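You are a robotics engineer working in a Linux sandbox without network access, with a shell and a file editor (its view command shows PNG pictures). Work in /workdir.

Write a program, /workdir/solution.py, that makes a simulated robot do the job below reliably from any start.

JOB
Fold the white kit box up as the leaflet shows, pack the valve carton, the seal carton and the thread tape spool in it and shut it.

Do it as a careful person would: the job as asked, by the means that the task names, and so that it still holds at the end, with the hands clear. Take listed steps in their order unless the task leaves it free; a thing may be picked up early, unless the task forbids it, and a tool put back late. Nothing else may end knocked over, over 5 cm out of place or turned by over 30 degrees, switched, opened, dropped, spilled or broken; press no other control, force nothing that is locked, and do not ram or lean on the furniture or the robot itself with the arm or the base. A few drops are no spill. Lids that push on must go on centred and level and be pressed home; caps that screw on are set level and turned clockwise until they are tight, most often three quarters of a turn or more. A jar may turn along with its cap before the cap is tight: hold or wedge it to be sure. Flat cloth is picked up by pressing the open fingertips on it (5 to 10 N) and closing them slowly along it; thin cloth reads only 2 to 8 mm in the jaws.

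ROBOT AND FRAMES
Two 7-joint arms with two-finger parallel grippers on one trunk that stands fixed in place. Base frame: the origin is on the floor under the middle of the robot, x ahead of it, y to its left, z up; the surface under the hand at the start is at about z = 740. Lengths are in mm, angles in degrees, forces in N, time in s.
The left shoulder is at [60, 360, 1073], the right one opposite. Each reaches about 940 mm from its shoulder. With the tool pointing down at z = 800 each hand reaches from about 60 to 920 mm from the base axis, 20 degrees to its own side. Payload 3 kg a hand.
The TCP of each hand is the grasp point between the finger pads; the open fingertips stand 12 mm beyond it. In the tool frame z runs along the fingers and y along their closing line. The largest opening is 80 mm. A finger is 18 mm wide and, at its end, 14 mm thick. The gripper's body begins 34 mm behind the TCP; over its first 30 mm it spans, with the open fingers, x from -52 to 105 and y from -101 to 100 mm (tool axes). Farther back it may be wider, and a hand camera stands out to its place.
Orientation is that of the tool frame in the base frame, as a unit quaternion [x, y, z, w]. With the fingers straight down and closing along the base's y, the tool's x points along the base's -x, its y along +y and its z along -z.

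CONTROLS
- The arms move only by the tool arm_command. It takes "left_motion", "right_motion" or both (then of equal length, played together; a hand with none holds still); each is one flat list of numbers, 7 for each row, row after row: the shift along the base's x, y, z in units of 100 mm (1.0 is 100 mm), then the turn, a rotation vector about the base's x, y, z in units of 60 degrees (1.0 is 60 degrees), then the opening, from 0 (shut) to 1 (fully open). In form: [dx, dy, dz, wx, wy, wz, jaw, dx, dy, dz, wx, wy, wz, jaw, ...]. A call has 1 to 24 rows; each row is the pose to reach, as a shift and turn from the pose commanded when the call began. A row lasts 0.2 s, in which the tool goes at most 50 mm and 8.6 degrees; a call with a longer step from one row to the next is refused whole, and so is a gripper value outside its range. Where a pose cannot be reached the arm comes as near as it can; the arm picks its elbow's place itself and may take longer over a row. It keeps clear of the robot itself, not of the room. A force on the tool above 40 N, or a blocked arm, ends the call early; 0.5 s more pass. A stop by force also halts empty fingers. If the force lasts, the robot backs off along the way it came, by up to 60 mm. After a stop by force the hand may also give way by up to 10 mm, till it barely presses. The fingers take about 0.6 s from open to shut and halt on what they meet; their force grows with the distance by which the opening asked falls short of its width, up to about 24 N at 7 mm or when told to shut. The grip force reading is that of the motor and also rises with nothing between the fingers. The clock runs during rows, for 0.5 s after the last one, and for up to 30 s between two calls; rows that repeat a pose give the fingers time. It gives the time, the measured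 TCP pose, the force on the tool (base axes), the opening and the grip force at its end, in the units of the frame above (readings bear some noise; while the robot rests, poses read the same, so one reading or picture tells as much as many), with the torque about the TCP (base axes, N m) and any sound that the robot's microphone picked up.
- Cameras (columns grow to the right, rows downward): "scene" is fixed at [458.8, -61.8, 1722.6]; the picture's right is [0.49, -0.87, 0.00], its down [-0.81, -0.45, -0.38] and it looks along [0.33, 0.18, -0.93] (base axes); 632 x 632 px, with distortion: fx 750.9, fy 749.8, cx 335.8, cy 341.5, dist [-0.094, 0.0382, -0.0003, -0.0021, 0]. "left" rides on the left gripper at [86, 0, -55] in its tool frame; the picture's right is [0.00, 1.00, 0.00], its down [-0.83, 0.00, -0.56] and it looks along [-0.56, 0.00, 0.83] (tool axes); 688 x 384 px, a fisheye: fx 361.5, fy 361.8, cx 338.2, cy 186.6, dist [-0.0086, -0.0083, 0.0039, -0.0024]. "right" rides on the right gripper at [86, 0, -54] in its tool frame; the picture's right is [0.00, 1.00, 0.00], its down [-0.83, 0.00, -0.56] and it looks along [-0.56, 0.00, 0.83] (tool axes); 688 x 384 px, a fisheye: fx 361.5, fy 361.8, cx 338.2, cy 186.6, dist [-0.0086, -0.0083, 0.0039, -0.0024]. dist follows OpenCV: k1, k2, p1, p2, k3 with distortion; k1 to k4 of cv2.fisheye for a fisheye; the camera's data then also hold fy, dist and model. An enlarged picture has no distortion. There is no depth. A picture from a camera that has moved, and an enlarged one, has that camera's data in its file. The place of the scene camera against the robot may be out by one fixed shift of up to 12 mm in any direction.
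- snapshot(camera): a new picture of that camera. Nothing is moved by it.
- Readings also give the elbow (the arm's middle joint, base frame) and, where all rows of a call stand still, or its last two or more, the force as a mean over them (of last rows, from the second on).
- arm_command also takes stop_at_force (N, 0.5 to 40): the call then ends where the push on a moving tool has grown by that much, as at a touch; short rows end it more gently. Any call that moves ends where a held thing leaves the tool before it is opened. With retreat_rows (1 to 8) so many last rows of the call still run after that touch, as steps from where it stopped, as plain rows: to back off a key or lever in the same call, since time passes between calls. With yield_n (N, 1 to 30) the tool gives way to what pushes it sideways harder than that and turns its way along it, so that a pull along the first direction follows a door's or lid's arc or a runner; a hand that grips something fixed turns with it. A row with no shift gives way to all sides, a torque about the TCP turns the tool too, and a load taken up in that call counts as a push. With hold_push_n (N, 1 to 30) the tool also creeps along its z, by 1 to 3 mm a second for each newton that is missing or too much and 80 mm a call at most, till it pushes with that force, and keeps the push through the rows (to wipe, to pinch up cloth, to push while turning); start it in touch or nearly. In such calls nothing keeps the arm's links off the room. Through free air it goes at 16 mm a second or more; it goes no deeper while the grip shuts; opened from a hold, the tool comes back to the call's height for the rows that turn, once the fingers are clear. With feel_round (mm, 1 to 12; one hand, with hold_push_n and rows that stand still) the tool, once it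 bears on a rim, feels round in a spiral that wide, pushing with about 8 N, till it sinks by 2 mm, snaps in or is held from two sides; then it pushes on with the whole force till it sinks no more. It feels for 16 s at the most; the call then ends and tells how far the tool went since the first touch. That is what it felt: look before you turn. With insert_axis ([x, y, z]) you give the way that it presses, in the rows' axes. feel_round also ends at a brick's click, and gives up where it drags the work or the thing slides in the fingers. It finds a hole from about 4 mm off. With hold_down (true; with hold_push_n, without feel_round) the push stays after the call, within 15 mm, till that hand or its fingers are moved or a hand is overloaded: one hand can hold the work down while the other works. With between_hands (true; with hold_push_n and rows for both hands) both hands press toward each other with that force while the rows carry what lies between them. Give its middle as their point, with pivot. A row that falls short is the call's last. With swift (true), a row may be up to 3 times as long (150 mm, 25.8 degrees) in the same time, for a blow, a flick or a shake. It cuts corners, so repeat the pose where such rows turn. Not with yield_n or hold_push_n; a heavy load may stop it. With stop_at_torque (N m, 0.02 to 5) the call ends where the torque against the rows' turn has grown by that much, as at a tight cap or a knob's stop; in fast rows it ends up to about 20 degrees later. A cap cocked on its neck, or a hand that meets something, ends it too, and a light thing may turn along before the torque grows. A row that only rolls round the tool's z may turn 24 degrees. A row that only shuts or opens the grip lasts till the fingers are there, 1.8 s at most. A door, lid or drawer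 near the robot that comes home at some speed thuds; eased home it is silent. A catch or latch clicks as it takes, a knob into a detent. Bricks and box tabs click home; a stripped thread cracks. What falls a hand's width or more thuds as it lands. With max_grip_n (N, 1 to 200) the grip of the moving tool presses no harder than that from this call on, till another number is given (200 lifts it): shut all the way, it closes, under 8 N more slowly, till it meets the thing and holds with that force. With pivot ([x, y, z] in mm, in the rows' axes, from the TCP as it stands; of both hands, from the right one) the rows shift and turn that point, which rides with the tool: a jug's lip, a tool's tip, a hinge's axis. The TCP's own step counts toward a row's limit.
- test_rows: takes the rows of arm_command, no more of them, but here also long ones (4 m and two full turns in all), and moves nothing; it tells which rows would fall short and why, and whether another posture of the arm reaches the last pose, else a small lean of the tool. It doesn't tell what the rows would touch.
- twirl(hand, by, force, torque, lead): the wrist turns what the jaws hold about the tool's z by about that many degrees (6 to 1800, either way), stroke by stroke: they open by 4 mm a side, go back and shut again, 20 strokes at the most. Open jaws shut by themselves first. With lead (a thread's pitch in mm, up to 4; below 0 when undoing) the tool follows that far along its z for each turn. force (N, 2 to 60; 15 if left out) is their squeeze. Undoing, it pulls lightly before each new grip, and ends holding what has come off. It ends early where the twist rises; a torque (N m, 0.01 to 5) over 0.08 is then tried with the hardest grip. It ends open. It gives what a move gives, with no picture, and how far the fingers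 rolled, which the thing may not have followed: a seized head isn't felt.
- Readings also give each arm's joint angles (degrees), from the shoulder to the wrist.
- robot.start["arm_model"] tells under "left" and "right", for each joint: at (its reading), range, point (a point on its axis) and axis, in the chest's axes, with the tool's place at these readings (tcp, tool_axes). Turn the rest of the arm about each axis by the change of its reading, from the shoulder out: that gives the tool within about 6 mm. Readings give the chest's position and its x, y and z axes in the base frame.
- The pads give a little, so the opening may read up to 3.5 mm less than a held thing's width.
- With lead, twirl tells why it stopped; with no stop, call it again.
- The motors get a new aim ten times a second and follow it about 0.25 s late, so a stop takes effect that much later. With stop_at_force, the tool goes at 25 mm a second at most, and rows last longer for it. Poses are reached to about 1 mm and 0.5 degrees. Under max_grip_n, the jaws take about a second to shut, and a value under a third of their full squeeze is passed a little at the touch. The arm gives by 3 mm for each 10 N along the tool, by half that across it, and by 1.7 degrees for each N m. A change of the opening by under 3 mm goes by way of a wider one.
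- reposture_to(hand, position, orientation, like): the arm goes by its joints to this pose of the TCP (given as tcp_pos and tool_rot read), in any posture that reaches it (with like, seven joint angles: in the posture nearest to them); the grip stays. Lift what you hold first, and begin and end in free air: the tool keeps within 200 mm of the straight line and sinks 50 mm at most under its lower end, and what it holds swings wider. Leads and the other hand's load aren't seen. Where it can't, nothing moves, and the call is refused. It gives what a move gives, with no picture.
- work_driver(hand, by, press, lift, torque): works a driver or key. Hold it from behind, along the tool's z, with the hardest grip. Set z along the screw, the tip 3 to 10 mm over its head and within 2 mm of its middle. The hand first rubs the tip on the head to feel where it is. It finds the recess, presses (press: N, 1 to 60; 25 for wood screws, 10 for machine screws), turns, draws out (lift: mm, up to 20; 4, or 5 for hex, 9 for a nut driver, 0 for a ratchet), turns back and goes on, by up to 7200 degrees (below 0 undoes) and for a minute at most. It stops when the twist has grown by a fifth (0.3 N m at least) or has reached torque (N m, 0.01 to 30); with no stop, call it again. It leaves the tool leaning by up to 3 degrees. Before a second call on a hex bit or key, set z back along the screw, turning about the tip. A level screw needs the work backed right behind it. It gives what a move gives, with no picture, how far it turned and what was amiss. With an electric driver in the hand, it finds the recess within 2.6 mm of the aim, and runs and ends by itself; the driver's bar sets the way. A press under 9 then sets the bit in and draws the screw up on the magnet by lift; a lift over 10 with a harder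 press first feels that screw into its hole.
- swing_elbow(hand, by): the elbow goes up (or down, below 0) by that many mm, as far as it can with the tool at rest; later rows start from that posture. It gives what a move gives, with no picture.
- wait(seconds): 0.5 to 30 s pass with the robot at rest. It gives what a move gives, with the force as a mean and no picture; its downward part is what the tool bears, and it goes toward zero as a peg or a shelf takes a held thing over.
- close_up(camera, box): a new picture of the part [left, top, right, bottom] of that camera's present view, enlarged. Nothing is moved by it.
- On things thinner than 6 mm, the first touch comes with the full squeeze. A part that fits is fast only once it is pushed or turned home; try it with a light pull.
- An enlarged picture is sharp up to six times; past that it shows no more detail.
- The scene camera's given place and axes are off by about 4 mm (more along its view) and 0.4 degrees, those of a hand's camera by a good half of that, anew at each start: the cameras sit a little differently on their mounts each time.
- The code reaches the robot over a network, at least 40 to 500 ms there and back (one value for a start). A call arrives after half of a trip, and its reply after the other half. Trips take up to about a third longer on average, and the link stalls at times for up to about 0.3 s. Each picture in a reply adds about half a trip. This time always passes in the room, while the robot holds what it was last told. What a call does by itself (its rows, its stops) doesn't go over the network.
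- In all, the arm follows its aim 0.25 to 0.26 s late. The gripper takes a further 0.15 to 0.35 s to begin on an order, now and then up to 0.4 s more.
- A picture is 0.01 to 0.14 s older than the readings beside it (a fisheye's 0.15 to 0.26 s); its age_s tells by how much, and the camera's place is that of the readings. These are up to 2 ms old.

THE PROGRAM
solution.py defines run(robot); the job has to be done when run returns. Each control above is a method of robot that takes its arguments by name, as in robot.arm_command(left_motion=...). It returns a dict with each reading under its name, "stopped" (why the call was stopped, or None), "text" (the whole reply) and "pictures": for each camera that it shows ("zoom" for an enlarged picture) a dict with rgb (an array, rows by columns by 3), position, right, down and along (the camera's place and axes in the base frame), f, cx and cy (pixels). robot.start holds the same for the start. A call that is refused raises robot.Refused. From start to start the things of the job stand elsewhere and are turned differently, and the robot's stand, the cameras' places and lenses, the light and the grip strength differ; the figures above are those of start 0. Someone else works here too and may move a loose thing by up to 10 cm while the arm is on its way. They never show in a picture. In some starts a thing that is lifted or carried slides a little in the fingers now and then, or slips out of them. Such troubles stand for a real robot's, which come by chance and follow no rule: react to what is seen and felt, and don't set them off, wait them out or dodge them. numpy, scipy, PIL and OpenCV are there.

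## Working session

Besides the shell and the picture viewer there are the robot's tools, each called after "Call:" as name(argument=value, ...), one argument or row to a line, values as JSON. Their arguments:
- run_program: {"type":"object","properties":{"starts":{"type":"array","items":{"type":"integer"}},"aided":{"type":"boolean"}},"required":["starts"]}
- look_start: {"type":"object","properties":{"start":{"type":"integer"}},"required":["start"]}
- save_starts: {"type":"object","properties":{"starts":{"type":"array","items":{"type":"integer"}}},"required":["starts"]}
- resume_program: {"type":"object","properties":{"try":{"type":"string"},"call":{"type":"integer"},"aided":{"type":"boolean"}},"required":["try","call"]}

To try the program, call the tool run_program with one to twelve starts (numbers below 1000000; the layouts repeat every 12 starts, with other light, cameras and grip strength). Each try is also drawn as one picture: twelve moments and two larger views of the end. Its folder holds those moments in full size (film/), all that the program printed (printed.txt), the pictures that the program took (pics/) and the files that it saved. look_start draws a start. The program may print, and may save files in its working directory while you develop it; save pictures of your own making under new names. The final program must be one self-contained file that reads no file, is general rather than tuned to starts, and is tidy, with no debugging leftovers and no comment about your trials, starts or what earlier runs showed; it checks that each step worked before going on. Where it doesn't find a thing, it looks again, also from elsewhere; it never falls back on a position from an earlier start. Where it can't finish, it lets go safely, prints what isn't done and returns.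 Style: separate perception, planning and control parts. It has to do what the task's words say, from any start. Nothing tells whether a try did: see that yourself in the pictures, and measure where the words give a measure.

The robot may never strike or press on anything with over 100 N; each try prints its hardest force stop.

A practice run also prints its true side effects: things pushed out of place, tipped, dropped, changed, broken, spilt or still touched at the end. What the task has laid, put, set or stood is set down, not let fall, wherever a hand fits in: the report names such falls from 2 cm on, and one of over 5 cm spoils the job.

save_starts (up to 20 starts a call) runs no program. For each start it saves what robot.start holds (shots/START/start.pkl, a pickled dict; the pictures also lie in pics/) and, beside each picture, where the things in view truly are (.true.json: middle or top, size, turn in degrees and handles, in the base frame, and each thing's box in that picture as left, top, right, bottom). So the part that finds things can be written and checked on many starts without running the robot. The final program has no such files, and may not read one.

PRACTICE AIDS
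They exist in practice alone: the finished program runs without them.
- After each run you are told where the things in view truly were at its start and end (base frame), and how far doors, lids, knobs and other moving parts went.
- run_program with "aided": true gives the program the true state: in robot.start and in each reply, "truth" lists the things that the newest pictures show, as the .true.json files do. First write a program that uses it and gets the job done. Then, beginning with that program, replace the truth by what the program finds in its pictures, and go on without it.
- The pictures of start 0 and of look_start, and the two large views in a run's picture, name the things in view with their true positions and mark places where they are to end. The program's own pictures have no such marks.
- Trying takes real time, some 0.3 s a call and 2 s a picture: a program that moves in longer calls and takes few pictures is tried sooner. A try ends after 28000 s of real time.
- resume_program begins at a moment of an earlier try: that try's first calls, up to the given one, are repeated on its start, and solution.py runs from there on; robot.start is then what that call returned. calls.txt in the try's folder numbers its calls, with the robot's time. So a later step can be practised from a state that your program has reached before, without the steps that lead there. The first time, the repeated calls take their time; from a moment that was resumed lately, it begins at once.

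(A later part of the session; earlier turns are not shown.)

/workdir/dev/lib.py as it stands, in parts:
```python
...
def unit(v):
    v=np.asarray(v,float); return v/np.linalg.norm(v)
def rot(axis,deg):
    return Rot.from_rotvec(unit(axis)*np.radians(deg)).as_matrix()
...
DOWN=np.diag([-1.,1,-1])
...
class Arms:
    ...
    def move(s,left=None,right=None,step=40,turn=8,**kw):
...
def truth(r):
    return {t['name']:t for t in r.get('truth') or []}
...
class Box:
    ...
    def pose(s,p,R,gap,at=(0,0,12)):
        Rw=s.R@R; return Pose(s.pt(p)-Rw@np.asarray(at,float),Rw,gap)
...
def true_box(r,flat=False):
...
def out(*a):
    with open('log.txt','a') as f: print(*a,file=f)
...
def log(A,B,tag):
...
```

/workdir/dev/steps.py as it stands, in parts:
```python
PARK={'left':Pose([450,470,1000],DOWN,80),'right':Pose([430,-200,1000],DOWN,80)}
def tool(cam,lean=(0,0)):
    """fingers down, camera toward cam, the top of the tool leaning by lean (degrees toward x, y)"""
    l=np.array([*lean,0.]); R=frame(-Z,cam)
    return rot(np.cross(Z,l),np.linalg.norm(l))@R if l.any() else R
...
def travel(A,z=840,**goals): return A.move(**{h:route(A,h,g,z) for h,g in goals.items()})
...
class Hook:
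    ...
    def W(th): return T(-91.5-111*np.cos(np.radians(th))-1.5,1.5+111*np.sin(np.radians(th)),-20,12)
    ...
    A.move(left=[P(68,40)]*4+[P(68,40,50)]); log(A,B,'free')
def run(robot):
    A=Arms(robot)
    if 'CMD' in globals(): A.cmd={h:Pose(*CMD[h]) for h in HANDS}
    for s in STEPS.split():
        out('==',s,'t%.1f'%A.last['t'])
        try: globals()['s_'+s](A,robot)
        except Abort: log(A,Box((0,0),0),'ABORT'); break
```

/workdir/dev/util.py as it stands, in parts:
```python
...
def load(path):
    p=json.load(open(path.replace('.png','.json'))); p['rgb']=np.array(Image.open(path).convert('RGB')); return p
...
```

```bash
cd /workdir; cat dev/res.py dev/util.py dev/clear.py dev/c1.py; ls runs/043_start3 runs/043_start3/film runs/043_start3/pics; ./L; ls start0 start0/pics pics tmp | head -80
```

```text
#!/usr/bin/env python
"""res.py RUN CALL : print CMD= line with the commanded poses after that call"""
import sys,json,glob
d=glob.glob(f'/workdir/runs/{int(sys.argv[1]):03d}_*')[0]; n=int(sys.argv[2])
t=[float(l.split()[1]) for l in open(d+'/calls.txt') if l.split()[0]==str(n)][0]
rs=[json.loads(l) for l in open(d+'/rec.jsonl')]
r=[r for r in rs if r['r']['t']<=t+0.06][-1]
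print('CMD='+json.dumps(r['cmd']))
import json, numpy as np, cv2
from PIL import Image
def load(path):
    p=json.load(open(path.replace('.png','.json'))); p['rgb']=np.array(Image.open(path).convert('RGB')); return p
def project(p,P):
    P=np.asarray(P,float); d=P-np.asarray(p['position'])
    x=d@np.asarray(p['right']); y=d@np.asarray(p['down']); z=d@np.asarray(p['along'])
    m=p.get('model'); fy=p.get('fy',p['f'])
    if m=='fisheye':
        r=np.hypot(x,y)+1e-9; th=np.arctan2(r,z); k=p['dist']; t2=th*th
        td=th*(1+k[0]*t2+k[1]*t2**2+k[2]*t2**3+k[3]*t2**4); a=x/r*td; b=y/r*td
    else:
        a=x/z; b=y/z
        if m=='radial':
            k1,k2,p1,p2,k3=p['dist']; r2=a*a+b*b; s=1+k1*r2+k2*r2**2+k3*r2**3
            a,b=a*s+2*p1*a*b+p2*(r2+2*a*a), b*s+p1*(r2+2*b*b)+2*p2*a*b
    return np.stack([p['f']*a+p['cx'],fy*b+p['cy']],-1)
def rect(p,c,yaw,xr,yr,s,z=743):
    a=np.radians(yaw)
    ys=np.arange(yr[1],yr[0],-1/s); xs=np.arange(xr[1],xr[0],-1/s)
    Y,X=np.meshgrid(ys,xs)
    P=np.stack([c[0]+X*np.cos(a)-Y*np.sin(a),c[1]+X*np.sin(a)+Y*np.cos(a),np.full_like(X,z)],-1)
    uv=project(p,P).astype(np.float32)
    return cv2.remap(p['rgb'],uv[...,0],uv[...,1],cv2.INTER_CUBIC)
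from kin import *
import json,glob
from scipy.spatial import cKDTree
def boxpts(x,y,z,s=5):
    g=np.stack(np.meshgrid(*[np.linspace(a,b,max(2,int((b-a)/s)+1)) for a,b in (x,y,z)]),-1).reshape(-1,3); return g
def cyl(r,z0,z1):
    return np.array([[r*np.cos(a),r*np.sin(a),z] for a in np.linspace(0,6.28,50) for z in np.linspace(z0,z1,int((z1-z0)/5))])
def parts(g): return dict(fing=np.vstack([boxpts((-9,9),(g/2,g/2+20),(-34,12)),boxpts((-9,9),(-g/2-20,-g/2),(-34,12))]),body=np.vstack([boxpts((-20,20),(-101,101),(-70,-34)),boxpts((-31,31),(-101,101),(-110,-70))]),stalk=np.linspace([28,0,-93],[85,0,-65],15),block=boxpts((-52,-30),(-16,16),(-84,-45)),cam=boxpts((75,105),(-13,13),(-82,-48)),wrist=cyl(45,-290,-112))
def world(h,p,R,g,q):
    W={k:v@R.T+p for k,v in parts(g).items()}
    P=fk(h,q,True)[2]; W['fore']=np.linspace(P[3],P[4],60)
    return W
def report(L,Rr):
    res=[]
    for a in L:
        t=cKDTree(L[a])
        for b in Rr: res.append((t.query(Rr[b])[0].min()-55*((a=='fore')+(b=='fore')),a,b))
    return ' '.join('%s-%s %.0f'%(a,b,d) for d,a,b in sorted(res)[:4])
import cv2
exec(open('/workdir/dev/model.py').read())
def card(B,ang):
    F=panel_frames(ang); W={}
    for n,(_,_,_,poly) in PANELS.items():
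        p=np.array(poly,np.float32); g=boxpts((p[:,0].min(),p[:,0].max()),(p[:,1].min(),p[:,1].max()),(1.5,1.5),3)
        g=g[[cv2.pointPolygonTest(p,(float(a),float(b)),True)>-.1 for a,b,_ in g]]
        W[n]=(g@F[n][0].T+F[n][1])@B.R.T+B.c
    return W
def check(tag,B,ang,**P):
    W={}; s=tag; C=card(B,ang)
    for h,p in P.items():
        q0=np.array(M[h]['at'],float); best=None
        for j7 in (-150,-50,60):
            q0[6]=j7; q,e=ik(h,p.p,p.R,q0)
            if best is None or e+abs(q[2])*.01<best[1]+abs(best[0][2])*.01: best=(q,e)
        q,e=best; W[h]=world(h,p.p,p.R,p.gap,q)
        H={k:v for k,v in W[h].items() if k not in('fing','fore')}; al=np.vstack(list(H.values())); on=al[al[:,0]>525]
        s+=f"\n  {h} ik {e:.1f} q3 {q[2]:.0f} q4 {q[3]:.0f} q7 {q[6]:.0f} table {on[:,2].min()-740 if len(on) else 99:.0f} card: {' '.join(report(H,C).split()[:6])}"
    if len(W)==2: s+='\n  hands: '+report(W['left'],W['right'])
    print(s)
if __name__=='__main__':
  import sys
  for run in sys.argv[1:]:
    for l in open(glob.glob(f'/workdir/runs/{int(run):03d}*/rec.jsonl')[0]):
        r=json.loads(l)['r']; st=any('other arm' in str(v) for v in r.values())
        W=[world(h,np.array(r[h+'_tcp_pos']),Rot.from_quat(r[h+'_tool_rot']).as_matrix(),r[h+'_finger_gap'],r[h+'_joint angles']) for h in HANDS]
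        if np.linalg.norm(np.subtract(r['left_tcp_pos'],r['right_tcp_pos']))>330: continue
        s=report(*W)
        if st or r['stopped'] or int(s.split()[1])<40: print(run,r['t'],'STALL' if st else 'STOP' if r['stopped'] else '',s)
from clear import *
exec(open('steps.py').read())
print(M['left']['range'],M['right']['range'])
T=dict(UP,LFE=90,RFE=90,WT=80,IW=100,LBE=85,RBE=85,BW=32)
for x in (580,620):
 B=Box((x,100),0)
 for sp,cam in ((.45,-1),(.1,1)):
  for t,back in ((0,40),(0,0),(100,0)): check(f'{x} {sp} {t} {back}',B,{**T,'RW':t},left=grip(B,{'BW':32,'RW':t},'RW',(116,284),(-np.sin(sp),-np.cos(sp)),(cam,0),0,back))
runs/043_start3:
calls.txt
film
film.png
log.txt
pics
printed.txt
rec.jsonl
solution.py

runs/043_start3/film:
00_285s.png
01_304s.png
02_304s.png
03_323s.png
04_345s.png
05_345s.png
06_366s.png
07_366s.png
08_387s.png
09_390s.png
10_390s.png
11_390s.png

runs/043_start3/pics:
186_scene.json
186_scene.png
187_zoom.json
187_zoom.png
/workdir/runs/043_start3 14:28
== back #107
grip     #109 |l g9.4 |r e3.2,0.4,-1.6 | box 578,175,742 yaw 4 tilt 0 LS=89.8 RS=90.1 LFE=89.6 LBE=86.1 RBE=83.8 FW=89.9 WT=81.4 IW=99.1 RW=0.6
turn 90 T0.12 #110 |l F2.0,0.9,6.5 g9.2 |r e3.1,0.0,-1.6 | box 571,271,833 yaw 4 tilt 88 LBE=89.5 RBE=89.5 FW=90.4 BW=87.9
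turn 0 T0.24 #112 |l F-0.4,-0.7,4.9 g9.2 |r e3.0,0.3,-1.4 | box 576,176,741 yaw 4 tilt 0 LBE=85.5 RBE=85.1 FW=89.7 BW=32.7 LID=-1.4
slid     #113 |l F-1.3,3.5,8.1 g9.2 |r e3.0,0.2,-1.3 | box 574,102,741 yaw 0 tilt 0
free     #114 |l |r e3.0,0.2,-1.4 | WT=80.8 IW=98.3
== wall #114
wall     #116 |l |r F-0.8,1.4,5.7 |
== wings #116
grip     #118 |l g2.2 |r F-0.3,0.2,5.0 |
turn 50 T0.27 #119 |l g2.2 |r F-1.0,-0.5,5.6 | box 574,102,742 yaw 0 tilt 0 LID=-0.5 RW=48.6
turn 100 T0.15 #120 |l F1.3,0.7,1.0 g2.2 |r F-0.3,-0.3,4.8 | box 574,102,742 yaw 0 tilt 1 LID=0.7 RW=98.7
turn 55 T0.08 #121 |l g2.2 |r F-0.0,-1.0,3.6 | box 574,102,742 yaw 0 tilt 0 RW=54.8
free     #122 |l |r F0.3,-1.5,4.5 | box 574,102,741 yaw 0 tilt 0 LID=-0.7 RW=49.1
grip     #124 |l e1.6,-2.1,-2.0 g2.9 |r F-0.0,-0.6,3.4 |
turn 50 T0.21 #125 |l g2.9 |r F0.0,0.4,3.5 | box 574,104,743 yaw 0 tilt 1 LW=49.4
turn 100 T0.11 #126 |l g2.9 |r | box 575,106,742 yaw 0 tilt 0 LID=-1.9 LW=99.6
turn 55 T0.08 #127 |l g2.9 |r | box 575,106,742 yaw 1 tilt 0 BW=35.3 LW=54.8
free     #128 |l |r | box 575,107,741 yaw 1 tilt 0 LW=49.5
== flap #128
grip     #130 |l g2.6 |r | box 575,107,742 yaw 1 tilt 0 FL=0.5
turn 60 T0.19 #131 |l F-0.8,1.1,1.2 g2.6 |r F0.5,-0.1,1.6 | box 577,106,741 yaw 1 tilt 0 LID=1.4 FL=58.8
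turn 100 T0.07 #132 |l F1.1,0.3,1.2 g2.6 |r | box 576,107,742 yaw 1 tilt 0 FL=98.8
turn 118 T0.08 #133 |l g2.6 |r | box 576,106,742 yaw 1 tilt 0 BW=33.2 FL=117.3
turn 68 T0.07 #135 |l g2.4 |r | box 576,106,741 yaw 1 tilt 0 RS=89.6 LID=-0.7 FL=68.4
free     #136 |l |r F-0.9,0.4,1.5 |
== look #136
pics:

start0:
pics

start0/pics:
000_left.json
000_left.png
000_right.json
000_right.png
000_scene.json
000_scene.png

tmp:
cmd.json
grip.png
leaf.png
rect.png
scenes0.png
scenes1.png
top.png
```

View /workdir/runs/043_start3/pics/187_zoom.png

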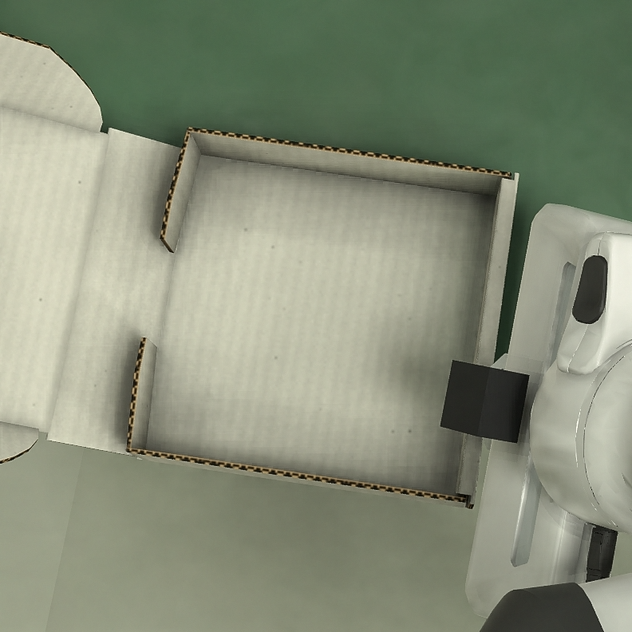

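View /workdir/tmp/leaf.png

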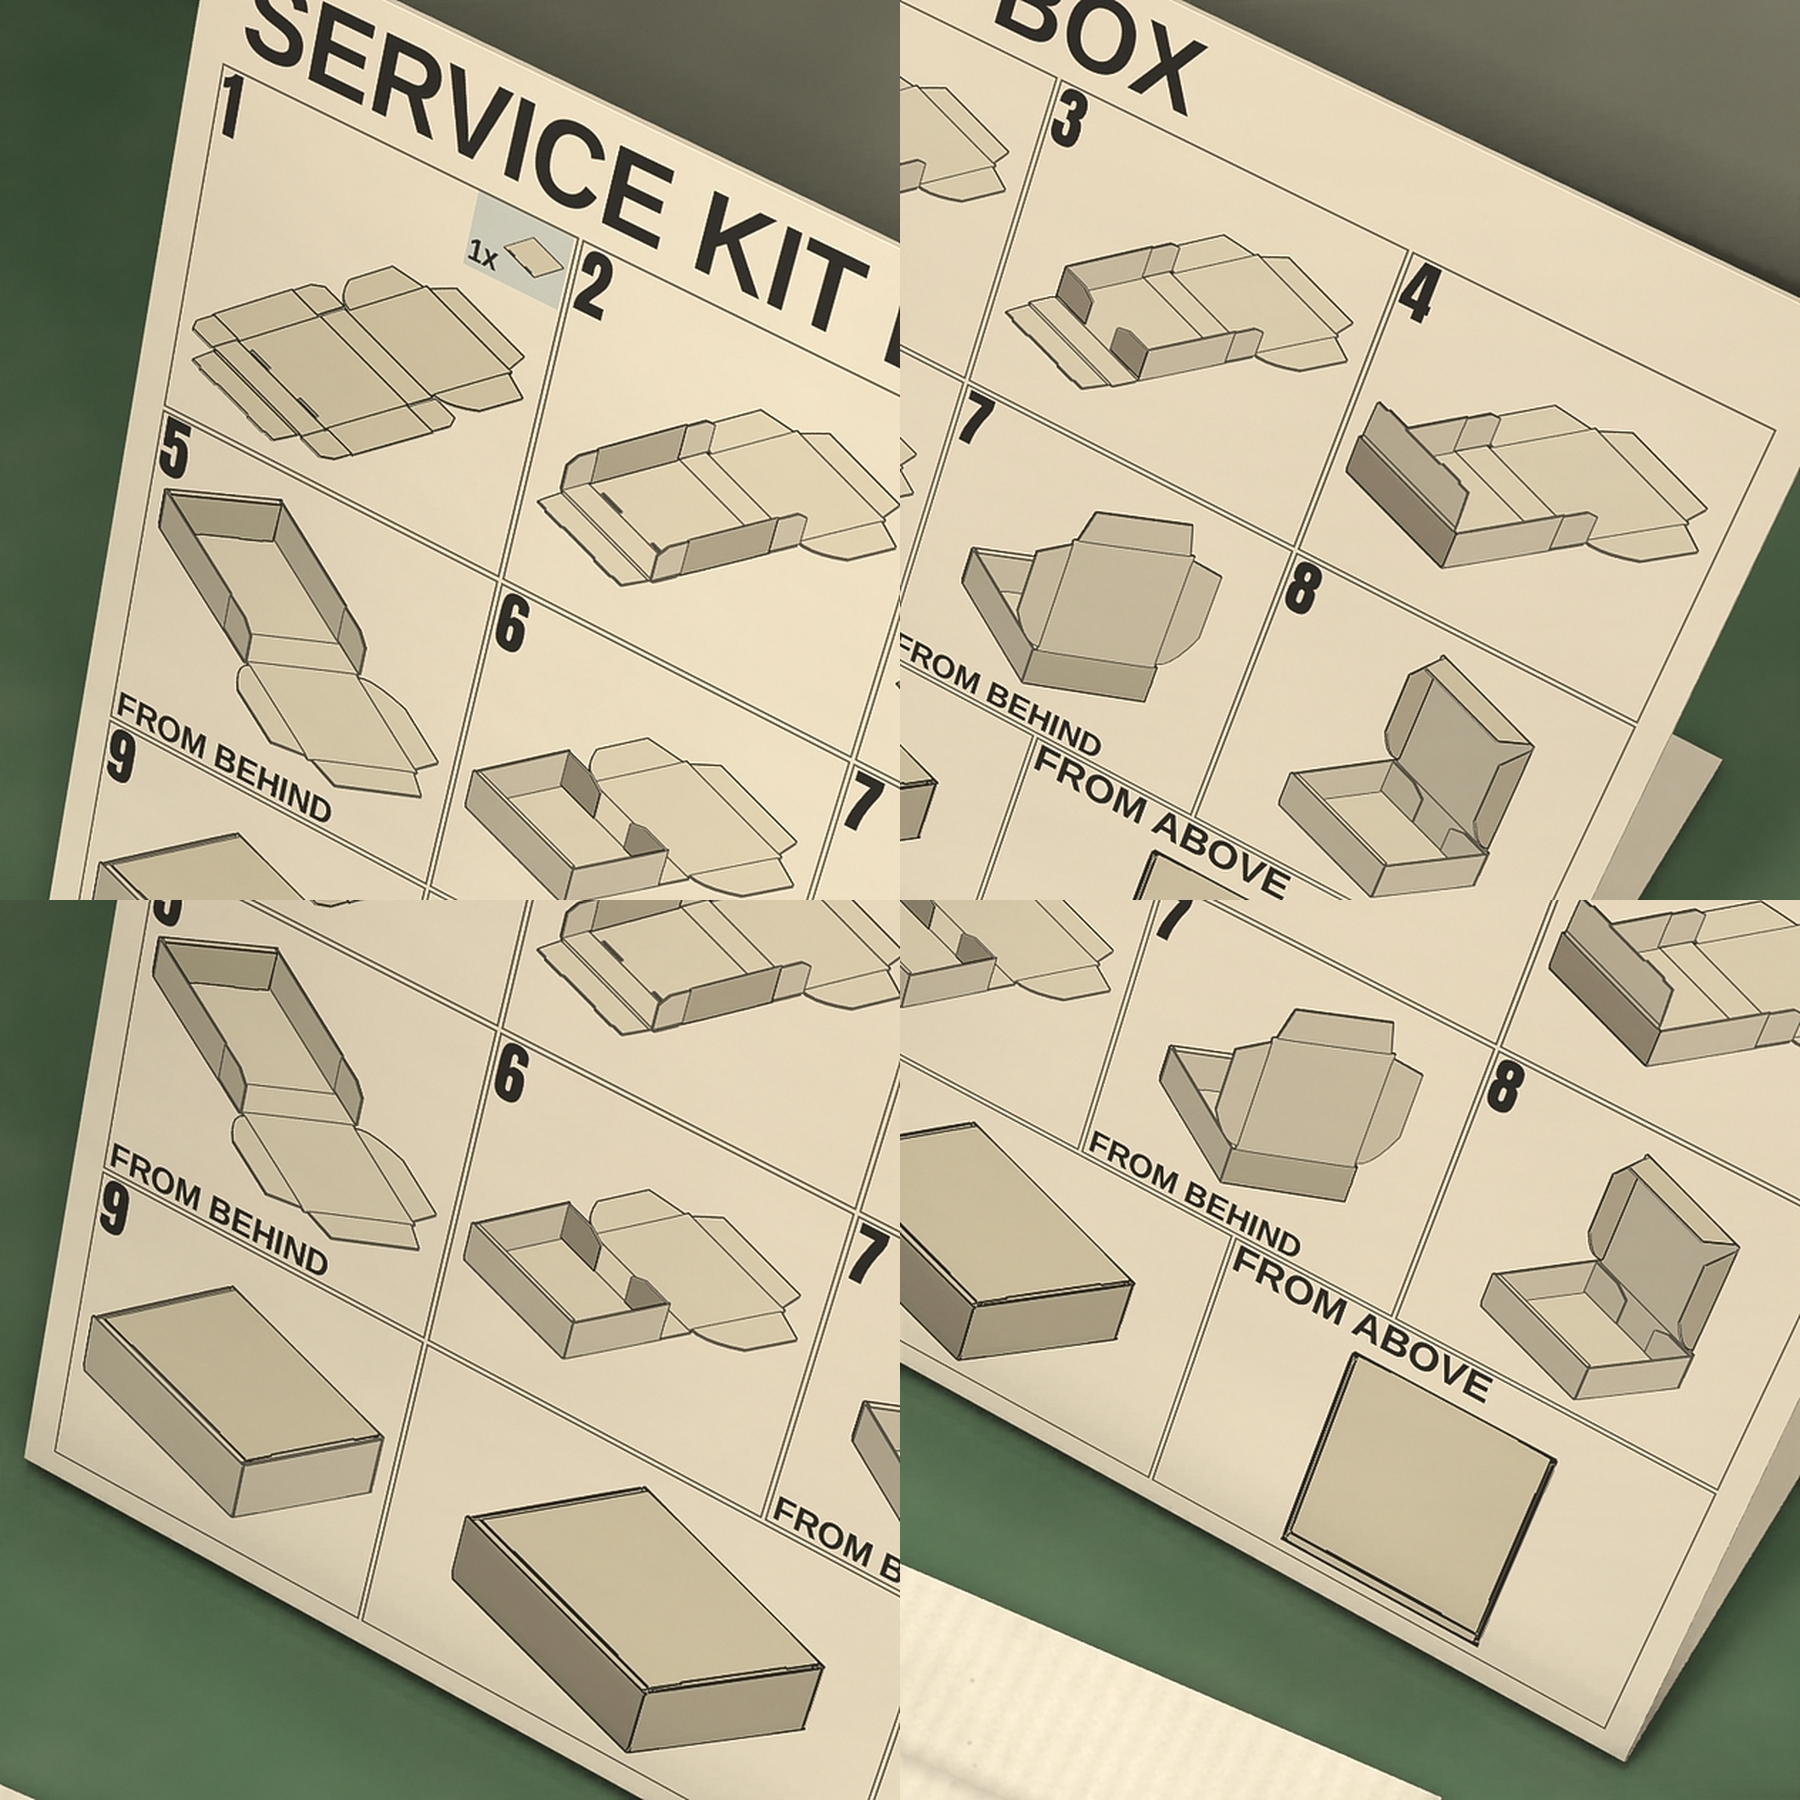

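View /workdir/runs/043_start3/pics/186_scene.png

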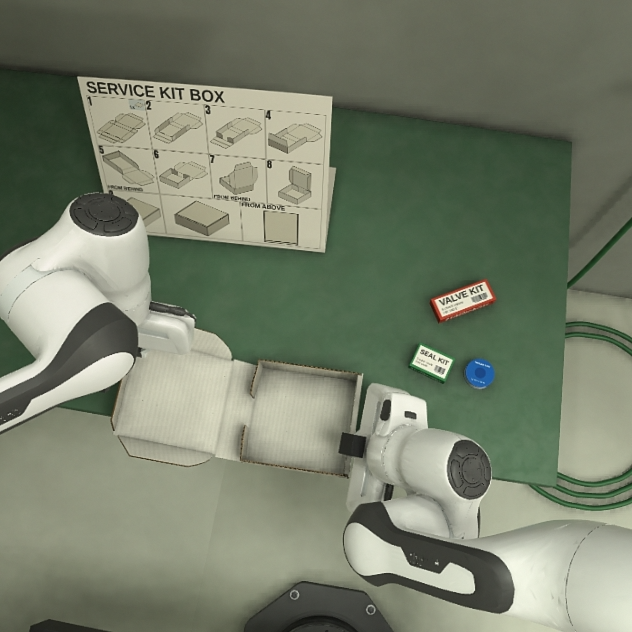

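```bash
cd /workdir; python - <<'E'
import json
r=[json.loads(l) for l in open('runs/043_start3/rec.jsonl')][-1]['r']
for t in r['truth']: print(json.dumps(t)[:400])
E
```

```text
{"name": "white kit box", "centre": [576.0, 106.0, 741.0], "size": [173.0, 183.0, 3.0], "yaw": 1.0, "tilt": 0, "foot_top_z": [740.0, 743.0]}
{"name": "valve carton", "centre": [843.0, -149.0, 750.0], "size": [115.0, 44.0, 21.0], "yaw": -60.0, "tilt": 0, "foot_top_z": [740.0, 761.0]}
{"name": "white kit box inside", "top": [576.0, 108.0, 743.0], "size": [146.0, 146.0], "yaw": 1.0}
{"name": "seal carton", "centre": [715.0, -105.0, 750.0], "size": [70.0, 48.0, 20.0], "yaw": -107.0, "tilt": 0, "foot_top_z": [740.0, 760.0]}
{"name": "thread tape spool", "centre": [709.0, -192.0, 749.0], "size": [53.0, 53.0, 18.0], "yaw": -99.0, "tilt": 0, "foot_top_z": [740.0, 758.0]}
{"name": "white kit box wall top", "centre": [577.0, 18.0, 795.0], "moves": "turns", "axis": [-1.0, -0.02, 0.0], "pivot": [577.0, 14.0, 794.0], "now": 81.0, "shut_open": [90.0, 0.0]}
{"name": "white kit box left front ear", "centre": [520.0, 17.0, 768.0], "handles": [[543.0, 17.0, 758.0]], "moves": "turns", "axis": [0.0, 0.0, 1.0], "pivot": [491.0, 17.0, 769.0], "now": 89.6, "shut_open": [90.0, 0.0]}
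{"name": "white kit box inner wall", "centre": [577.0, 22.0, 769.0], "handles": [[577.0, 22.0, 751.0]], "moves": "turns", "axis": [-1.0, -0.02, 0.0], "pivot": [577.0, 21.0, 796.0], "now": 98.1, "shut_open": [90.0, 0.0]}
{"name": "white kit box front wall", "centre": [577.0, 14.0, 768.0], "moves": "turns", "axis": [-1.0, -0.02, 0.0], "pivot": [577.0, 15.0, 741.0], "now": 89.5, "shut_open": [90.0, 0.0]}
{"name": "white kit box lid flap", "centre": [572.0, 380.0, 890.0], "handles": [[572.0, 377.0, 904.0]], "moves": "turns", "axis": [1.0, 0.02, 0.0], "pivot": [571.0, 385.0, 868.0], "now": 68.4, "shut_open": [90.0, 0.0]}
{"name": "white kit box left side", "centre": [489.0, 105.0, 768.0], "moves": "turns", "axis": [-0.02, 1.0, 0.0], "pivot": [489.0, 105.0, 741.0], "now": 89.8, "shut_open": [90.0, 0.0]}
{"name": "white kit box right lid wing", "centre": [668.0, 309.0, 835.0], "handles": [[679.0, 313.0, 852.0]], "moves": "turns", "axis": [0.01, -0.83, -0.56], "pivot": [655.0, 315.0, 820.0], "now": 48.9, "shut_open": [90.0, 0.0]}
{"name": "white kit box lid", "centre": [573.0, 313.0, 820.0], "moves": "turns", "axis": [1.0, 0.02, 0.0], "pivot": [574.0, 242.0, 772.0], "now": -0.7, "shut_open": [90.0, 0.0]}
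{"name": "white kit box right side", "centre": [662.0, 108.0, 768.0], "moves": "turns", "axis": [0.02, -1.0, 0.0], "pivot": [662.0, 108.0, 741.0], "now": 89.6, "shut_open": [90.0, 0.0]}
{"name": "white kit box left back ear", "centre": [517.0, 196.0, 768.0], "handles": [[540.0, 198.0, 758.0]], "moves": "turns", "axis": [0.0, 0.0, -1.0], "pivot": [488.0, 193.0, 769.0], "now": 85.5, "shut_open": [90.0, 0.0]}
{"name": "white kit box left lid wing", "centre": [477.0, 306.0, 835.0], "handles": [[467.0, 309.0, 852.0]], "moves": "turns", "axis": [-0.01, 0.83, 0.56], "pivot": [491.0, 312.0, 820.0], "now": 49.4, "shut_open": [90.0, 0.0]}
```

```bash
cd /workdir; cat dev/kin.py; python - <<'E'
import json,numpy as np,glob
for s in range(12):
    T={t['name']:t for t in (lambda d: d if isinstance(d,list) else d.get('things',d))(json.load(open(glob.glob(f'shots/{s}/pics/*scene.true.json')[0])))}
    o=f'{s:2d}'
    for n in ('valve carton','seal carton','thread tape spool','white kit box'):
        t=T.get(n)
        if t: c=np.array(t['centre'][:2]); o+=f" | {n[:5]} {c} y{t['yaw']:.0f} d{np.linalg.norm(c-[60,-360]):.0f} {t['size']}"
    print(o)
E
```

```text
import pickle,numpy as np
from scipy.optimize import least_squares
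from lib import *
S=pickle.load(open('/workdir/shots/0/start.pkl','rb')); M=S['arm_model']; CH=np.array([0,0,1073.1])
def fk(h,q,pts=False):
    m=M[h]; R=np.eye(3); t=np.zeros(3); P=[]
    for i in range(7):
        p=np.array(m['point'][i]); P.append(R@p+t+CH)
        r=rot(m['axis'][i],q[i]-m['at'][i]); t=t+R@(p-r@p); R=R@r
    p=R@m['tcp']+t+CH; Rt=R@np.array(m['tool_axes']).T
    return (p,Rt,np.array(P)) if pts else (p,Rt)
def ik(h,p,R,q0=None):
    m=M[h]; lo,hi=np.array(m['range']).T; q0=np.clip(m['at'] if q0 is None else q0,lo+1,hi-1)
    def f(q):
        a,b=fk(h,q); return np.r_[a-p,np.degrees(Rot.from_matrix(b@R.T).as_rotvec())*3,(q-q0)*0.003]
    r=least_squares(f,q0,bounds=(lo,hi),x_scale=10,max_nfev=80); return r.x,np.linalg.norm(r.fun[:6])
if __name__=='__main__':
    for lean in (0,10,20,30,45):
        for x in range(840,1100,10):
            q,e=ik('right',[x,-360,755],rot(Y,-lean)@DOWN)
            if e>1: break
            ql=q
        print(lean,x-10-60,ql)
    for z in (800,850,950):
        for x in range(840,1100,10):
            q,e=ik('right',[x,-360,z],DOWN)
            if e>1: break
        print('z',z,x-70)
 0 | valve [878. -72.] y-50 d867 [115.0, 44.0, 21.0] | seal  [ 789. -182.] y-87 d750 [70.0, 48.0, 20.0] | threa [ 663. -193.] y-80 d626 [53.0, 53.0, 18.0] | white [703. 132.] y4 d810 [173.0, 183.0, 3.0]
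 1 | valve [ 850. -106.] y-79 d830 [115.0, 44.0, 21.0] | seal  [ 762. -113.] y-107 d744 [70.0, 48.0, 20.0] | threa [ 681. -159.] y-98 d653 [53.0, 53.0, 18.0] | white [663. 141.] y15 d784 [173.0, 183.0, 3.0]
 2 | valve [ 879. -146.] y-59 d846 [115.0, 44.0, 21.0] | seal  [ 764. -115.] y-74 d745 [70.0, 48.0, 20.0] | threa [ 657. -157.] y-48 d631 [53.0, 53.0, 18.0] | white [721. 161.] y-7 d842 [173.0, 183.0, 3.0]
 3 | valve [ 843. -149.] y-60 d811 [115.0, 44.0, 21.0] | seal  [ 715. -105.] y-107 d703 [70.0, 48.0, 20.0] | threa [ 709. -192.] y-99 d670 [53.0, 53.0, 18.0] | white [703. 162.] y24 d828 [173.0, 183.0, 3.0]
 4 | valve [ 850. -210.] y-75 d804 [115.0, 44.0, 21.0] | seal  [ 740. -174.] y-72 d705 [70.0, 48.0, 20.0] | threa [ 636. -191.] y-74 d600 [53.0, 53.0, 18.0] | white [666.  99.] y2 d760 [173.0, 183.0, 3.0]
 5 | valve [ 822. -124.] y-102 d798 [115.0, 44.0, 21.0] | seal  [ 737. -137.] y-102 d713 [70.0, 48.0, 20.0] | threa [ 643. -190.] y-74 d607 [53.0, 53.0, 18.0] | white [664. 154.] y-6 d793 [173.0, 183.0, 3.0]
 6 | valve [ 820. -192.] y-110 d778 [115.0, 44.0, 21.0] | seal  [819. -68.] y-98 d813 [70.0, 48.0, 20.0] | threa [ 716. -223.] y-52 d670 [53.0, 53.0, 18.0] | white [658. 163.] y-1 d794 [173.0, 183.0, 3.0]
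 7 | valve [ 827. -122.] y-108 d803 [115.0, 44.0, 21.0] | seal  [ 709. -171.] y-104 d676 [70.0, 48.0, 20.0] | threa [ 586. -158.] y-82 d563 [53.0, 53.0, 18.0] | white [685. 105.] y-13 d779 [173.0, 183.0, 3.0]
 8 | valve [ 864. -170.] y-48 d826 [115.0, 44.0, 21.0] | seal  [ 749. -130.] y-95 d726 [70.0, 48.0, 20.0] | threa [ 638. -171.] y-71 d608 [53.0, 53.0, 18.0] | white [708. 140.] y11 d818 [173.0, 183.0, 3.0]
 9 | valve [ 889. -163.] y-94 d852 [115.0, 44.0, 21.0] | seal  [ 772. -101.] y-93 d758 [70.0, 48.0, 20.0] | threa [ 599. -141.] y-82 d582 [53.0, 53.0, 18.0] | white [689. 156.] y-22 d814 [173.0, 183.0, 3.0]
10 | valve [ 818. -225.] y-99 d770 [115.0, 44.0, 21.0] | seal  [ 722. -188.] y-96 d684 [70.0, 48.0, 20.0] | threa [ 639. -159.] y-63 d613 [53.0, 53.0, 18.0] | white [676. 114.] y12 d777 [173.0, 183.0, 3.0]
11 | valve [ 878. -155.] y-96 d843 [115.0, 44.0, 21.0] | seal  [ 763. -187.] y-88 d724 [70.0, 48.0, 20.0] | threa [ 615. -186.] y-95 d582 [53.0, 53.0, 18.0] | white [722. 134.] y-10 d826 [173.0, 183.0, 3.0]
```

```bash
cd /workdir; python - <<'E'
s=open('dev/steps.py').read()
new='''SH={'left':np.array([60,360.]),'right':np.array([60,-360.])}
SLOT={'valve carton':(0,47,44),'seal carton':(-34,-29,48),'thread tape spool':(39,-28,53)}
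def s_pack(A,robot):
    travel(A,1000,left=PARK['left'])
    for n,(sx,sy,w) in SLOT.items():
        t=truth(A.last)[n]; c=np.array(t['centre'][:2]); B=true_box(A.last)
        d=SH['right']-c; lean=unit(d)*np.interp(np.linalg.norm(d),[785,825],[0,10])
        yaw=0 if 'spool' in n else (t['yaw']+40)%180-40
        R=tool(rot(Z,yaw)@-X,lean); W=Box(c,0)
        P=lambda z,g:W.pose([0,0,z],R,g)
        travel(A,850,right=P(45,w+16)); A.move(right=P(8,w+16),step=10); log(A,B,'down')
        A.move(right=[P(8,0)]*2,max_grip_n=15); log(A,B,'grip')
        A.move(right=[P(30,0),P(90,0)],step=15); A.last=robot.wait(seconds=1); log(A,B,'up'); out(A.last['right_mean force'])
        Q=lambda z,g:B.pose([sx,sy,z],DOWN,g)
        travel(A,840,right=Q(80,0)); A.move(right=[Q(25,0)],step=15); A.move(right=Q(12,0),step=4); log(A,B,'set')
        A.move(right=[Q(12,w+6)]*3,max_grip_n=200); log(A,B,'open'); A.move(right=Q(90,w+6),step=15)
        travel(A,900,right=PARK['right']); out(truth(A.last).get(n))
def run(robot):'''
s=s.replace('def run(robot):',new); open('dev/steps.py','w').write(s)
E
./B "unwall pack look" 43 136
```

```text
(no output)
```

Call:
resume_program(
  try="043_start3",
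  call=136,
  aided=true,
)

```text
start 3: the program ran to its end; ended at 472 s after 37 calls; force stops 0; side effects: none; picture: runs/044_start3/film.png
truly, at the start (base frame, mm): white kit box middle [703.0, 162.0, 741.0], turned 24.0 degrees; valve carton middle [843.0, -149.0, 750.0], turned -60.0 degrees; white kit box inside top [703.0, 164.0, 743.0], turned 24.0 degrees; seal carton middle [715.0, -105.0, 750.0], turned -107.0 degrees; thread tape spool middle [709.0, -192.0, 749.0], turned -99.0 degrees; white kit box left back ear middle [553.0, 224.0, 741.0], turned to 0.0 degrees (shut 90.0, open 0.0); white kit box left lid wing middle [515.0, 335.0, 741.0], turned to 0.0 degrees (shut 90.0, open 0.0); white kit box back wall middle [656.0, 270.0, 741.0], turned to -0.0 degrees (shut 90.0, open 0.0); white kit box lid middle [610.0, 374.0, 741.0], turned to -0.0 degrees (shut 90.0, open 0.0); white kit box left side middle [600.0, 116.0, 741.0], turned to -0.0 degrees (shut 90.0, open 0.0); white kit box lid flap middle [566.0, 473.0, 741.0], turned to 0.0 degrees (shut 90.0, open 0.0); white kit box right back ear middle [759.0, 315.0, 741.0], turned to 0.0 degrees (shut 90.0, open 0.0); white kit box right lid wing middle [703.0, 418.0, 741.0], turned to 0.0 degrees (shut 90.0, open 0.0); white kit box left front ear middle [648.0, 9.0, 741.0], turned to -0.0 degrees (shut 90.0, open 0.0); white kit box right side middle [807.0, 208.0, 741.0], turned to -0.0 degrees (shut 90.0, open 0.0); white kit box front wall middle [751.0, 54.0, 741.0], turned to -0.0 degrees (shut 90.0, open 0.0)
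truly, at the end (base frame, mm): white kit box middle [576.0, 105.0, 741.0], turned 1.0 degrees; valve carton middle [576.0, 153.0, 753.0], turned -179.0 degrees; white kit box inside top [576.0, 107.0, 743.0], turned 1.0 degrees; seal carton middle [543.0, 76.0, 753.0], turned -179.0 degrees; thread tape spool middle [614.0, 78.0, 752.0], turned -99.0 degrees; white kit box lid flap middle [572.0, 380.0, 889.0], turned to 68.4 degrees (shut 90.0, open 0.0); white kit box left lid wing middle [478.0, 306.0, 835.0], turned to 49.4 degrees (shut 90.0, open 0.0); white kit box lid middle [573.0, 313.0, 819.0], turned to -0.8 degrees (shut 90.0, open 0.0); white kit box right lid wing middle [669.0, 308.0, 834.0], turned to 48.9 degrees (shut 90.0, open 0.0); white kit box left front ear middle [520.0, 16.0, 768.0], turned to 89.6 degrees (shut 90.0, open 0.0); white kit box wall top middle [577.0, 17.0, 795.0], turned to 81.0 degrees (shut 90.0, open 0.0); white kit box front wall middle [577.0, 13.0, 768.0], turned to 89.5 degrees (shut 90.0, open 0.0); white kit box inner wall middle [577.0, 21.0, 769.0], turned to 98.1 degrees (shut 90.0, open 0.0); white kit box left back ear middle [517.0, 195.0, 768.0], turned to 85.5 degrees (shut 90.0, open 0.0); white kit box back wall middle [574.0, 219.0, 757.0], turned to 34.5 degrees (shut 90.0, open 0.0); white kit box left side middle [489.0, 104.0, 768.0], turned to 89.8 degrees (shut 90.0, open 0.0)
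truly, parts that move: white kit box left back ear turns from 90 (shut) to 0 (open) degrees: 0 at the start, 0 to 89.5 on the way, 85.5 at the end; white kit box left lid wing turns from 90 (shut) to 0 (open) degrees: 0 at the start, 0 to 99.6 on the way, 49.4 at the end; white kit box back wall turns from 90 (shut) to 0 (open) degrees: -0 at the start, -0.1 to 88.1 on the way, 34.5 at the end; white kit box lid turns from 90 (shut) to 0 (open) degrees: -0 at the start, -2.3 to 1.4 on the way, -0.8 at the end; white kit box left side turns from 90 (shut) to 0 (open) degrees: -0 at the start, -0 to 89.9 on the way, 89.8 at the end; white kit box lid flap turns from 90 (shut) to 0 (open) degrees: 0 at the start, 0 to 117.4 on the way, 68.4 at the end; white kit box right back ear turns from 90 (shut) to 0 (open) degrees: 0 at the start, 0 to 89.5 on the way, 85.3 at the end; white kit box right lid wing turns from 90 (shut) to 0 (open) degrees: 0 at the start, 0 to 98.7 on the way, 48.9 at the end
```

```bash
cd /workdir; ./L; ls runs/044*/pics
```

```text
/workdir/runs/044_start3 14:36
== unwall #136
== pack #137
down     #140 |l e-2.2,4.8,-1.3 |r | box 576,106,741 yaw 1 tilt 0 RS=89.6 LFE=89.6 LBE=85.5 FW=89.5 WT=81.0 IW=98.1 BW=34.5 LID=-0.7 LW=49.4 RW=48.9 FL=68.4
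grip     #141 |l e-2.1,4.8,-1.3 |r g43.9 |
up       #143 |l e-2.1,4.8,-1.3 |r g43.9 |
[-0.03, 0.02, -0.53]
set      #146 |l e-2.1,4.6,-1.2 |r g44.1 | LS=89.8 RBE=85.3
open     #147 |l e-2.2,4.6,-1.2 |r |
{'name': 'valve carton', 'centre': [576.0, 153.0, 753.0], 'size': [115.0, 44.0, 21.0], 'yaw': -179.0, 'tilt': 0, 'foot_top_z': [743.0, 764.0]}
down     #151 |l e-2.2,4.3,-1.2 |r |
grip     #152 |l e-2.2,4.3,-1.2 |r g47.1 |
up       #154 |l e-2.2,4.2,-1.2 |r g47.2 |
[-0.05, 0.04, -0.42]
set      #157 |l e-2.2,4.3,-1.2 |r F-0.6,1.5,1.1 g47.2 |
open     #158 |l e-2.2,4.3,-1.2 |r |
{'name': 'seal carton', 'centre': [543.0, 76.0, 753.0], 'size': [70.0, 48.0, 20.0], 'yaw': -179.0, 'tilt': 0, 'foot_top_z': [743.0, 763.0]}
down     #162 |l e-2.2,4.2,-1.2 |r |
grip     #163 |l e-2.1,4.2,-1.2 |r g51.7 |
up       #165 |l e-2.1,4.2,-1.2 |r g51.7 |
[-0.12, -0.08, -0.29]
set      #168 |l e-2.1,4.3,-1.2 |r g51.7 |
open     #169 |l e-2.1,4.3,-1.2 |r | box 576,105,741 yaw 1 tilt 0
{'name': 'thread tape spool', 'centre': [614.0, 78.0, 752.0], 'size': [53.0, 53.0, 18.0], 'yaw': -99.0, 'tilt': 0, 'foot_top_z': [743.0, 761.0]}
== look #171
225_scene.json
225_scene.png
226_zoom.json
226_zoom.png
```

```bash
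cd /workdir; python - <<'E'
import json,numpy as np
from scipy.spatial.transform import Rotation as Rot
np.set_printoptions(precision=1,suppress=True)
for run in ('043','044'):
  for l in list(open(f'runs/{run}_start3/rec.jsonl'))[:30 if run=='043' else 12]:
    d=json.loads(l); r=d['r']; s=f"{r['t']:.0f}"
    for h in ('left','right'):
        e=np.array(r[h+'_tcp_pos'])-d['cmd'][h][0]; w=np.degrees((Rot.from_quat(r[h+'_tool_rot'])*Rot.from_matrix(d['cmd'][h][1]).inv()).as_rotvec())
        s+=f" {h[0]} e{e} w{w} F{np.linalg.norm(r[h+'_ft_force']):.1f}"
    print(s)
E
```

```text
290 l e[ 1.1 -2.1 -0.3] w[ 0.   0.  -0.1] F0.5 r e[ 3.   0.7 -1.5] w[-0.1 -0.1 -0.1] F1.0
292 l e[ 0.1 -1.1 -0.4] w[ 0.  -0.1 -0.1] F0.9 r e[ 3.2  0.6 -1.6] w[-0.1 -0.1 -0.1] F1.1
296 l e[-0.8  1.4  1.3] w[ 0.3 -0.4  0.1] F6.8 r e[ 3.1  0.2 -1.6] w[-0.1 -0.  -0.2] F1.1
309 l e[-1.2 -0.6  0.8] w[ 0.  -0.1  0.2] F5.0 r e[ 3.   0.5 -1.4] w[-0.1 -0.1 -0.1] F0.4
311 l e[-0.2  1.1  0.9] w[ 0.1 -0.1  0.3] F8.9 r e[ 3.   0.4 -1.3] w[-0.1 -0.1 -0.1] F1.0
316 l e[ 0.  -0.8 -2.2] w[0.1 0.  0.3] F0.7 r e[ 3.   0.4 -1.4] w[-0.1 -0.1 -0.1] F0.8
318 l e[-0.1 -0.4 -1.8] w[ 0.1 -0.1  0.3] F0.4 r e[ 1.4 -0.7 -0.4] w[ 0.1 -0.  -0.1] F0.8
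320 l e[-0.2 -0.8 -1.7] w[ 0.1 -0.1  0.3] F1.1 r e[ 1.  -0.   1.6] w[ 0.1 -0.   0.1] F5.9
323 l e[-0.7 -3.2  0.2] w[ 0.   0.  -0.2] F0.2 r e[ 1.1 -0.2  1.6] w[ 0.1 -0.  -0. ] F6.0
327 l e[ 0.4 -1.8 -0.1] w[ 0.1 -0.  -0.1] F0.4 r e[ 1.2 -0.2  1.5] w[ 0.1 -0.  -0. ] F5.0
329 l e[ 1.  -0.9 -1. ] w[-0.1  0.1  0.3] F1.4 r e[ 1.  -0.2  1.4] w[0.1 0.1 0. ] F5.7
332 l e[ 0.1 -0.6 -0.8] w[-0.   0.1  0.4] F1.8 r e[ 1.  -0.2  1.4] w[ 0.1 -0.  -0. ] F4.8
334 l e[ 0.8 -0.7 -1.7] w[ 0.1  0.2 -0.1] F0.9 r e[ 1.4 -0.7  1.4] w[ 0.1 -0.  -0.1] F3.7
337 l e[ 0.7  0.7 -2.2] w[0.1 0.2 0. ] F0.6 r e[ 1.4 -0.6  1.3] w[ 0.1 -0.  -0.1] F4.8
345 l e[ 1.5 -1.6 -3.1] w[ 0.   0.  -0.2] F0.5 r e[ 1.2 -0.7  1.1] w[ 0.1 -0.  -0. ] F4.0
348 l e[ 1.6 -2.1 -2. ] w[-0.2  0.1 -0.1] F1.5 r e[ 1.  -0.5  1.1] w[ 0.1 -0.  -0. ] F3.5
351 l e[-0.2  0.4 -0.7] w[-0.1 -0.1 -0.1] F1.6 r e[ 1.  -0.3  1. ] w[ 0.2  0.1 -0.1] F3.5
354 l e[-0.   0.1 -0.9] w[ 0.2 -0.2 -0.1] F0.8 r e[ 0.5 -0.6 -0.4] w[ 0.1 -0.  -0. ] F1.3
356 l e[-0.2 -0.9 -0.5] w[ 0.2 -0.3  0.2] F1.0 r e[ 0.5 -0.7 -0.3] w[ 0.1 -0.  -0. ] F1.1
359 l e[ 1.8 -1.1  0.2] w[ 0.2 -0.   0.1] F1.4 r e[ 0.5 -0.4 -0.6] w[ 0.1 -0.  -0. ] F0.6
366 l e[-2.5  1.3 -0.2] w[ 0. -0. -0.] F1.3 r e[ 0.7 -0.4 -0.7] w[ 0.1 -0.  -0. ] F0.6
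370 l e[ 0.8  0.6 -1.4] w[-0.1 -0.  -0. ] F0.9 r e[ 0.7 -0.4 -0.7] w[ 0.1 -0.  -0. ] F1.0
372 l e[ 1.   1.4 -0.9] w[-0.3 -0.2  0.2] F1.8 r e[ 0.6 -0.2 -0.3] w[ 0.1 -0.  -0. ] F1.7
374 l e[0.  1.  0.7] w[-0.2 -0.1 -0.1] F1.7 r e[ 0.6 -0.6 -0.6] w[ 0.1 -0.  -0. ] F0.4
376 l e[0.8 0.  0.6] w[ 0.  -0.3  0.1] F1.3 r e[ 0.6 -0.6 -0.5] w[ 0.1 -0.  -0. ] F0.6
387 l e[ 0.2 -0.1 -0.4] w[ 0.1 -0.3  0.1] F1.4 r e[ 0.6 -0.5 -0.5] w[ 0.1 -0.  -0. ] F0.6
389 l e[ 1.8  2.  -0.6] w[-0.  -0.3  0.3] F0.9 r e[ 0.7 -0.5 -0.6] w[ 0.1 -0.  -0. ] F1.8
392 l e[ 2.2  2.1 -1.2] w[ 0.1 -0.3  0.1] F1.2 r e[ 0.9 -1.3 -2.9] w[ 0.  -0.1  0. ] F0.9
394 l e[-2.7  4.6 -0.8] w[0.2 0.  0. ] F0.7 r e[ 1.8 -1.8 -1.8] w[ 0.  -0.1  0. ] F0.9
398 l e[-2.4  5.  -1.3] w[0.2 0.  0. ] F0.9 r e[ 0.8 -1.7 -0.8] w[ 0.1  0.1 -0.1] F0.7
400 l e[-2.3  4.8 -1.3] w[0.2 0.  0. ] F1.0 r e[ 0.3  0.7 -0.3] w[-0.   0.2 -0.1] F0.4
402 l e[-2.2  4.8 -1.3] w[0.2 0.  0. ] F0.5 r e[ 0.4  0.6 -0.1] w[ 0.1  0.1 -0.1] F0.6
404 l e[-2.2  4.8 -1.3] w[0.2 0.  0. ] F0.5 r e[ 1.3  0.5 -0.4] w[-0.   0.2 -0.1] F1.6
410 l e[-2.4  4.7 -1.2] w[0.2 0.  0. ] F0.7 r e[ 1.8 -0.   0.4] w[ 0.1 -0.1  0.1] F1.0
412 l e[-2.4  4.5 -1.1] w[0.2 0.  0. ] F1.2 r e[ 2.  -2.6 -0.3] w[ 0.2 -0.1  0.1] F1.1
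413 l e[-2.2  4.6 -1.2] w[0.2 0.  0. ] F0.8 r e[ 1.6 -1.2  0.7] w[0.1 0.  0.1] F1.1
415 l e[-2.3  4.6 -1.2] w[0.2 0.  0. ] F0.5 r e[ 1.5 -1.3 -0.3] w[0.1 0.  0.1] F0.4
417 l e[-2.2  4.6 -1.2] w[0.2 0.  0. ] F0.7 r e[ 1.  -1.2 -0.5] w[0.1 0.  0.1] F0.1
420 l e[-2.2  4.2 -1.2] w[ 0.2  0.  -0.1] F0.7 r e[-1.9 -1.3 -0.4] w[-0.1  0.1  0.2] F0.9
```

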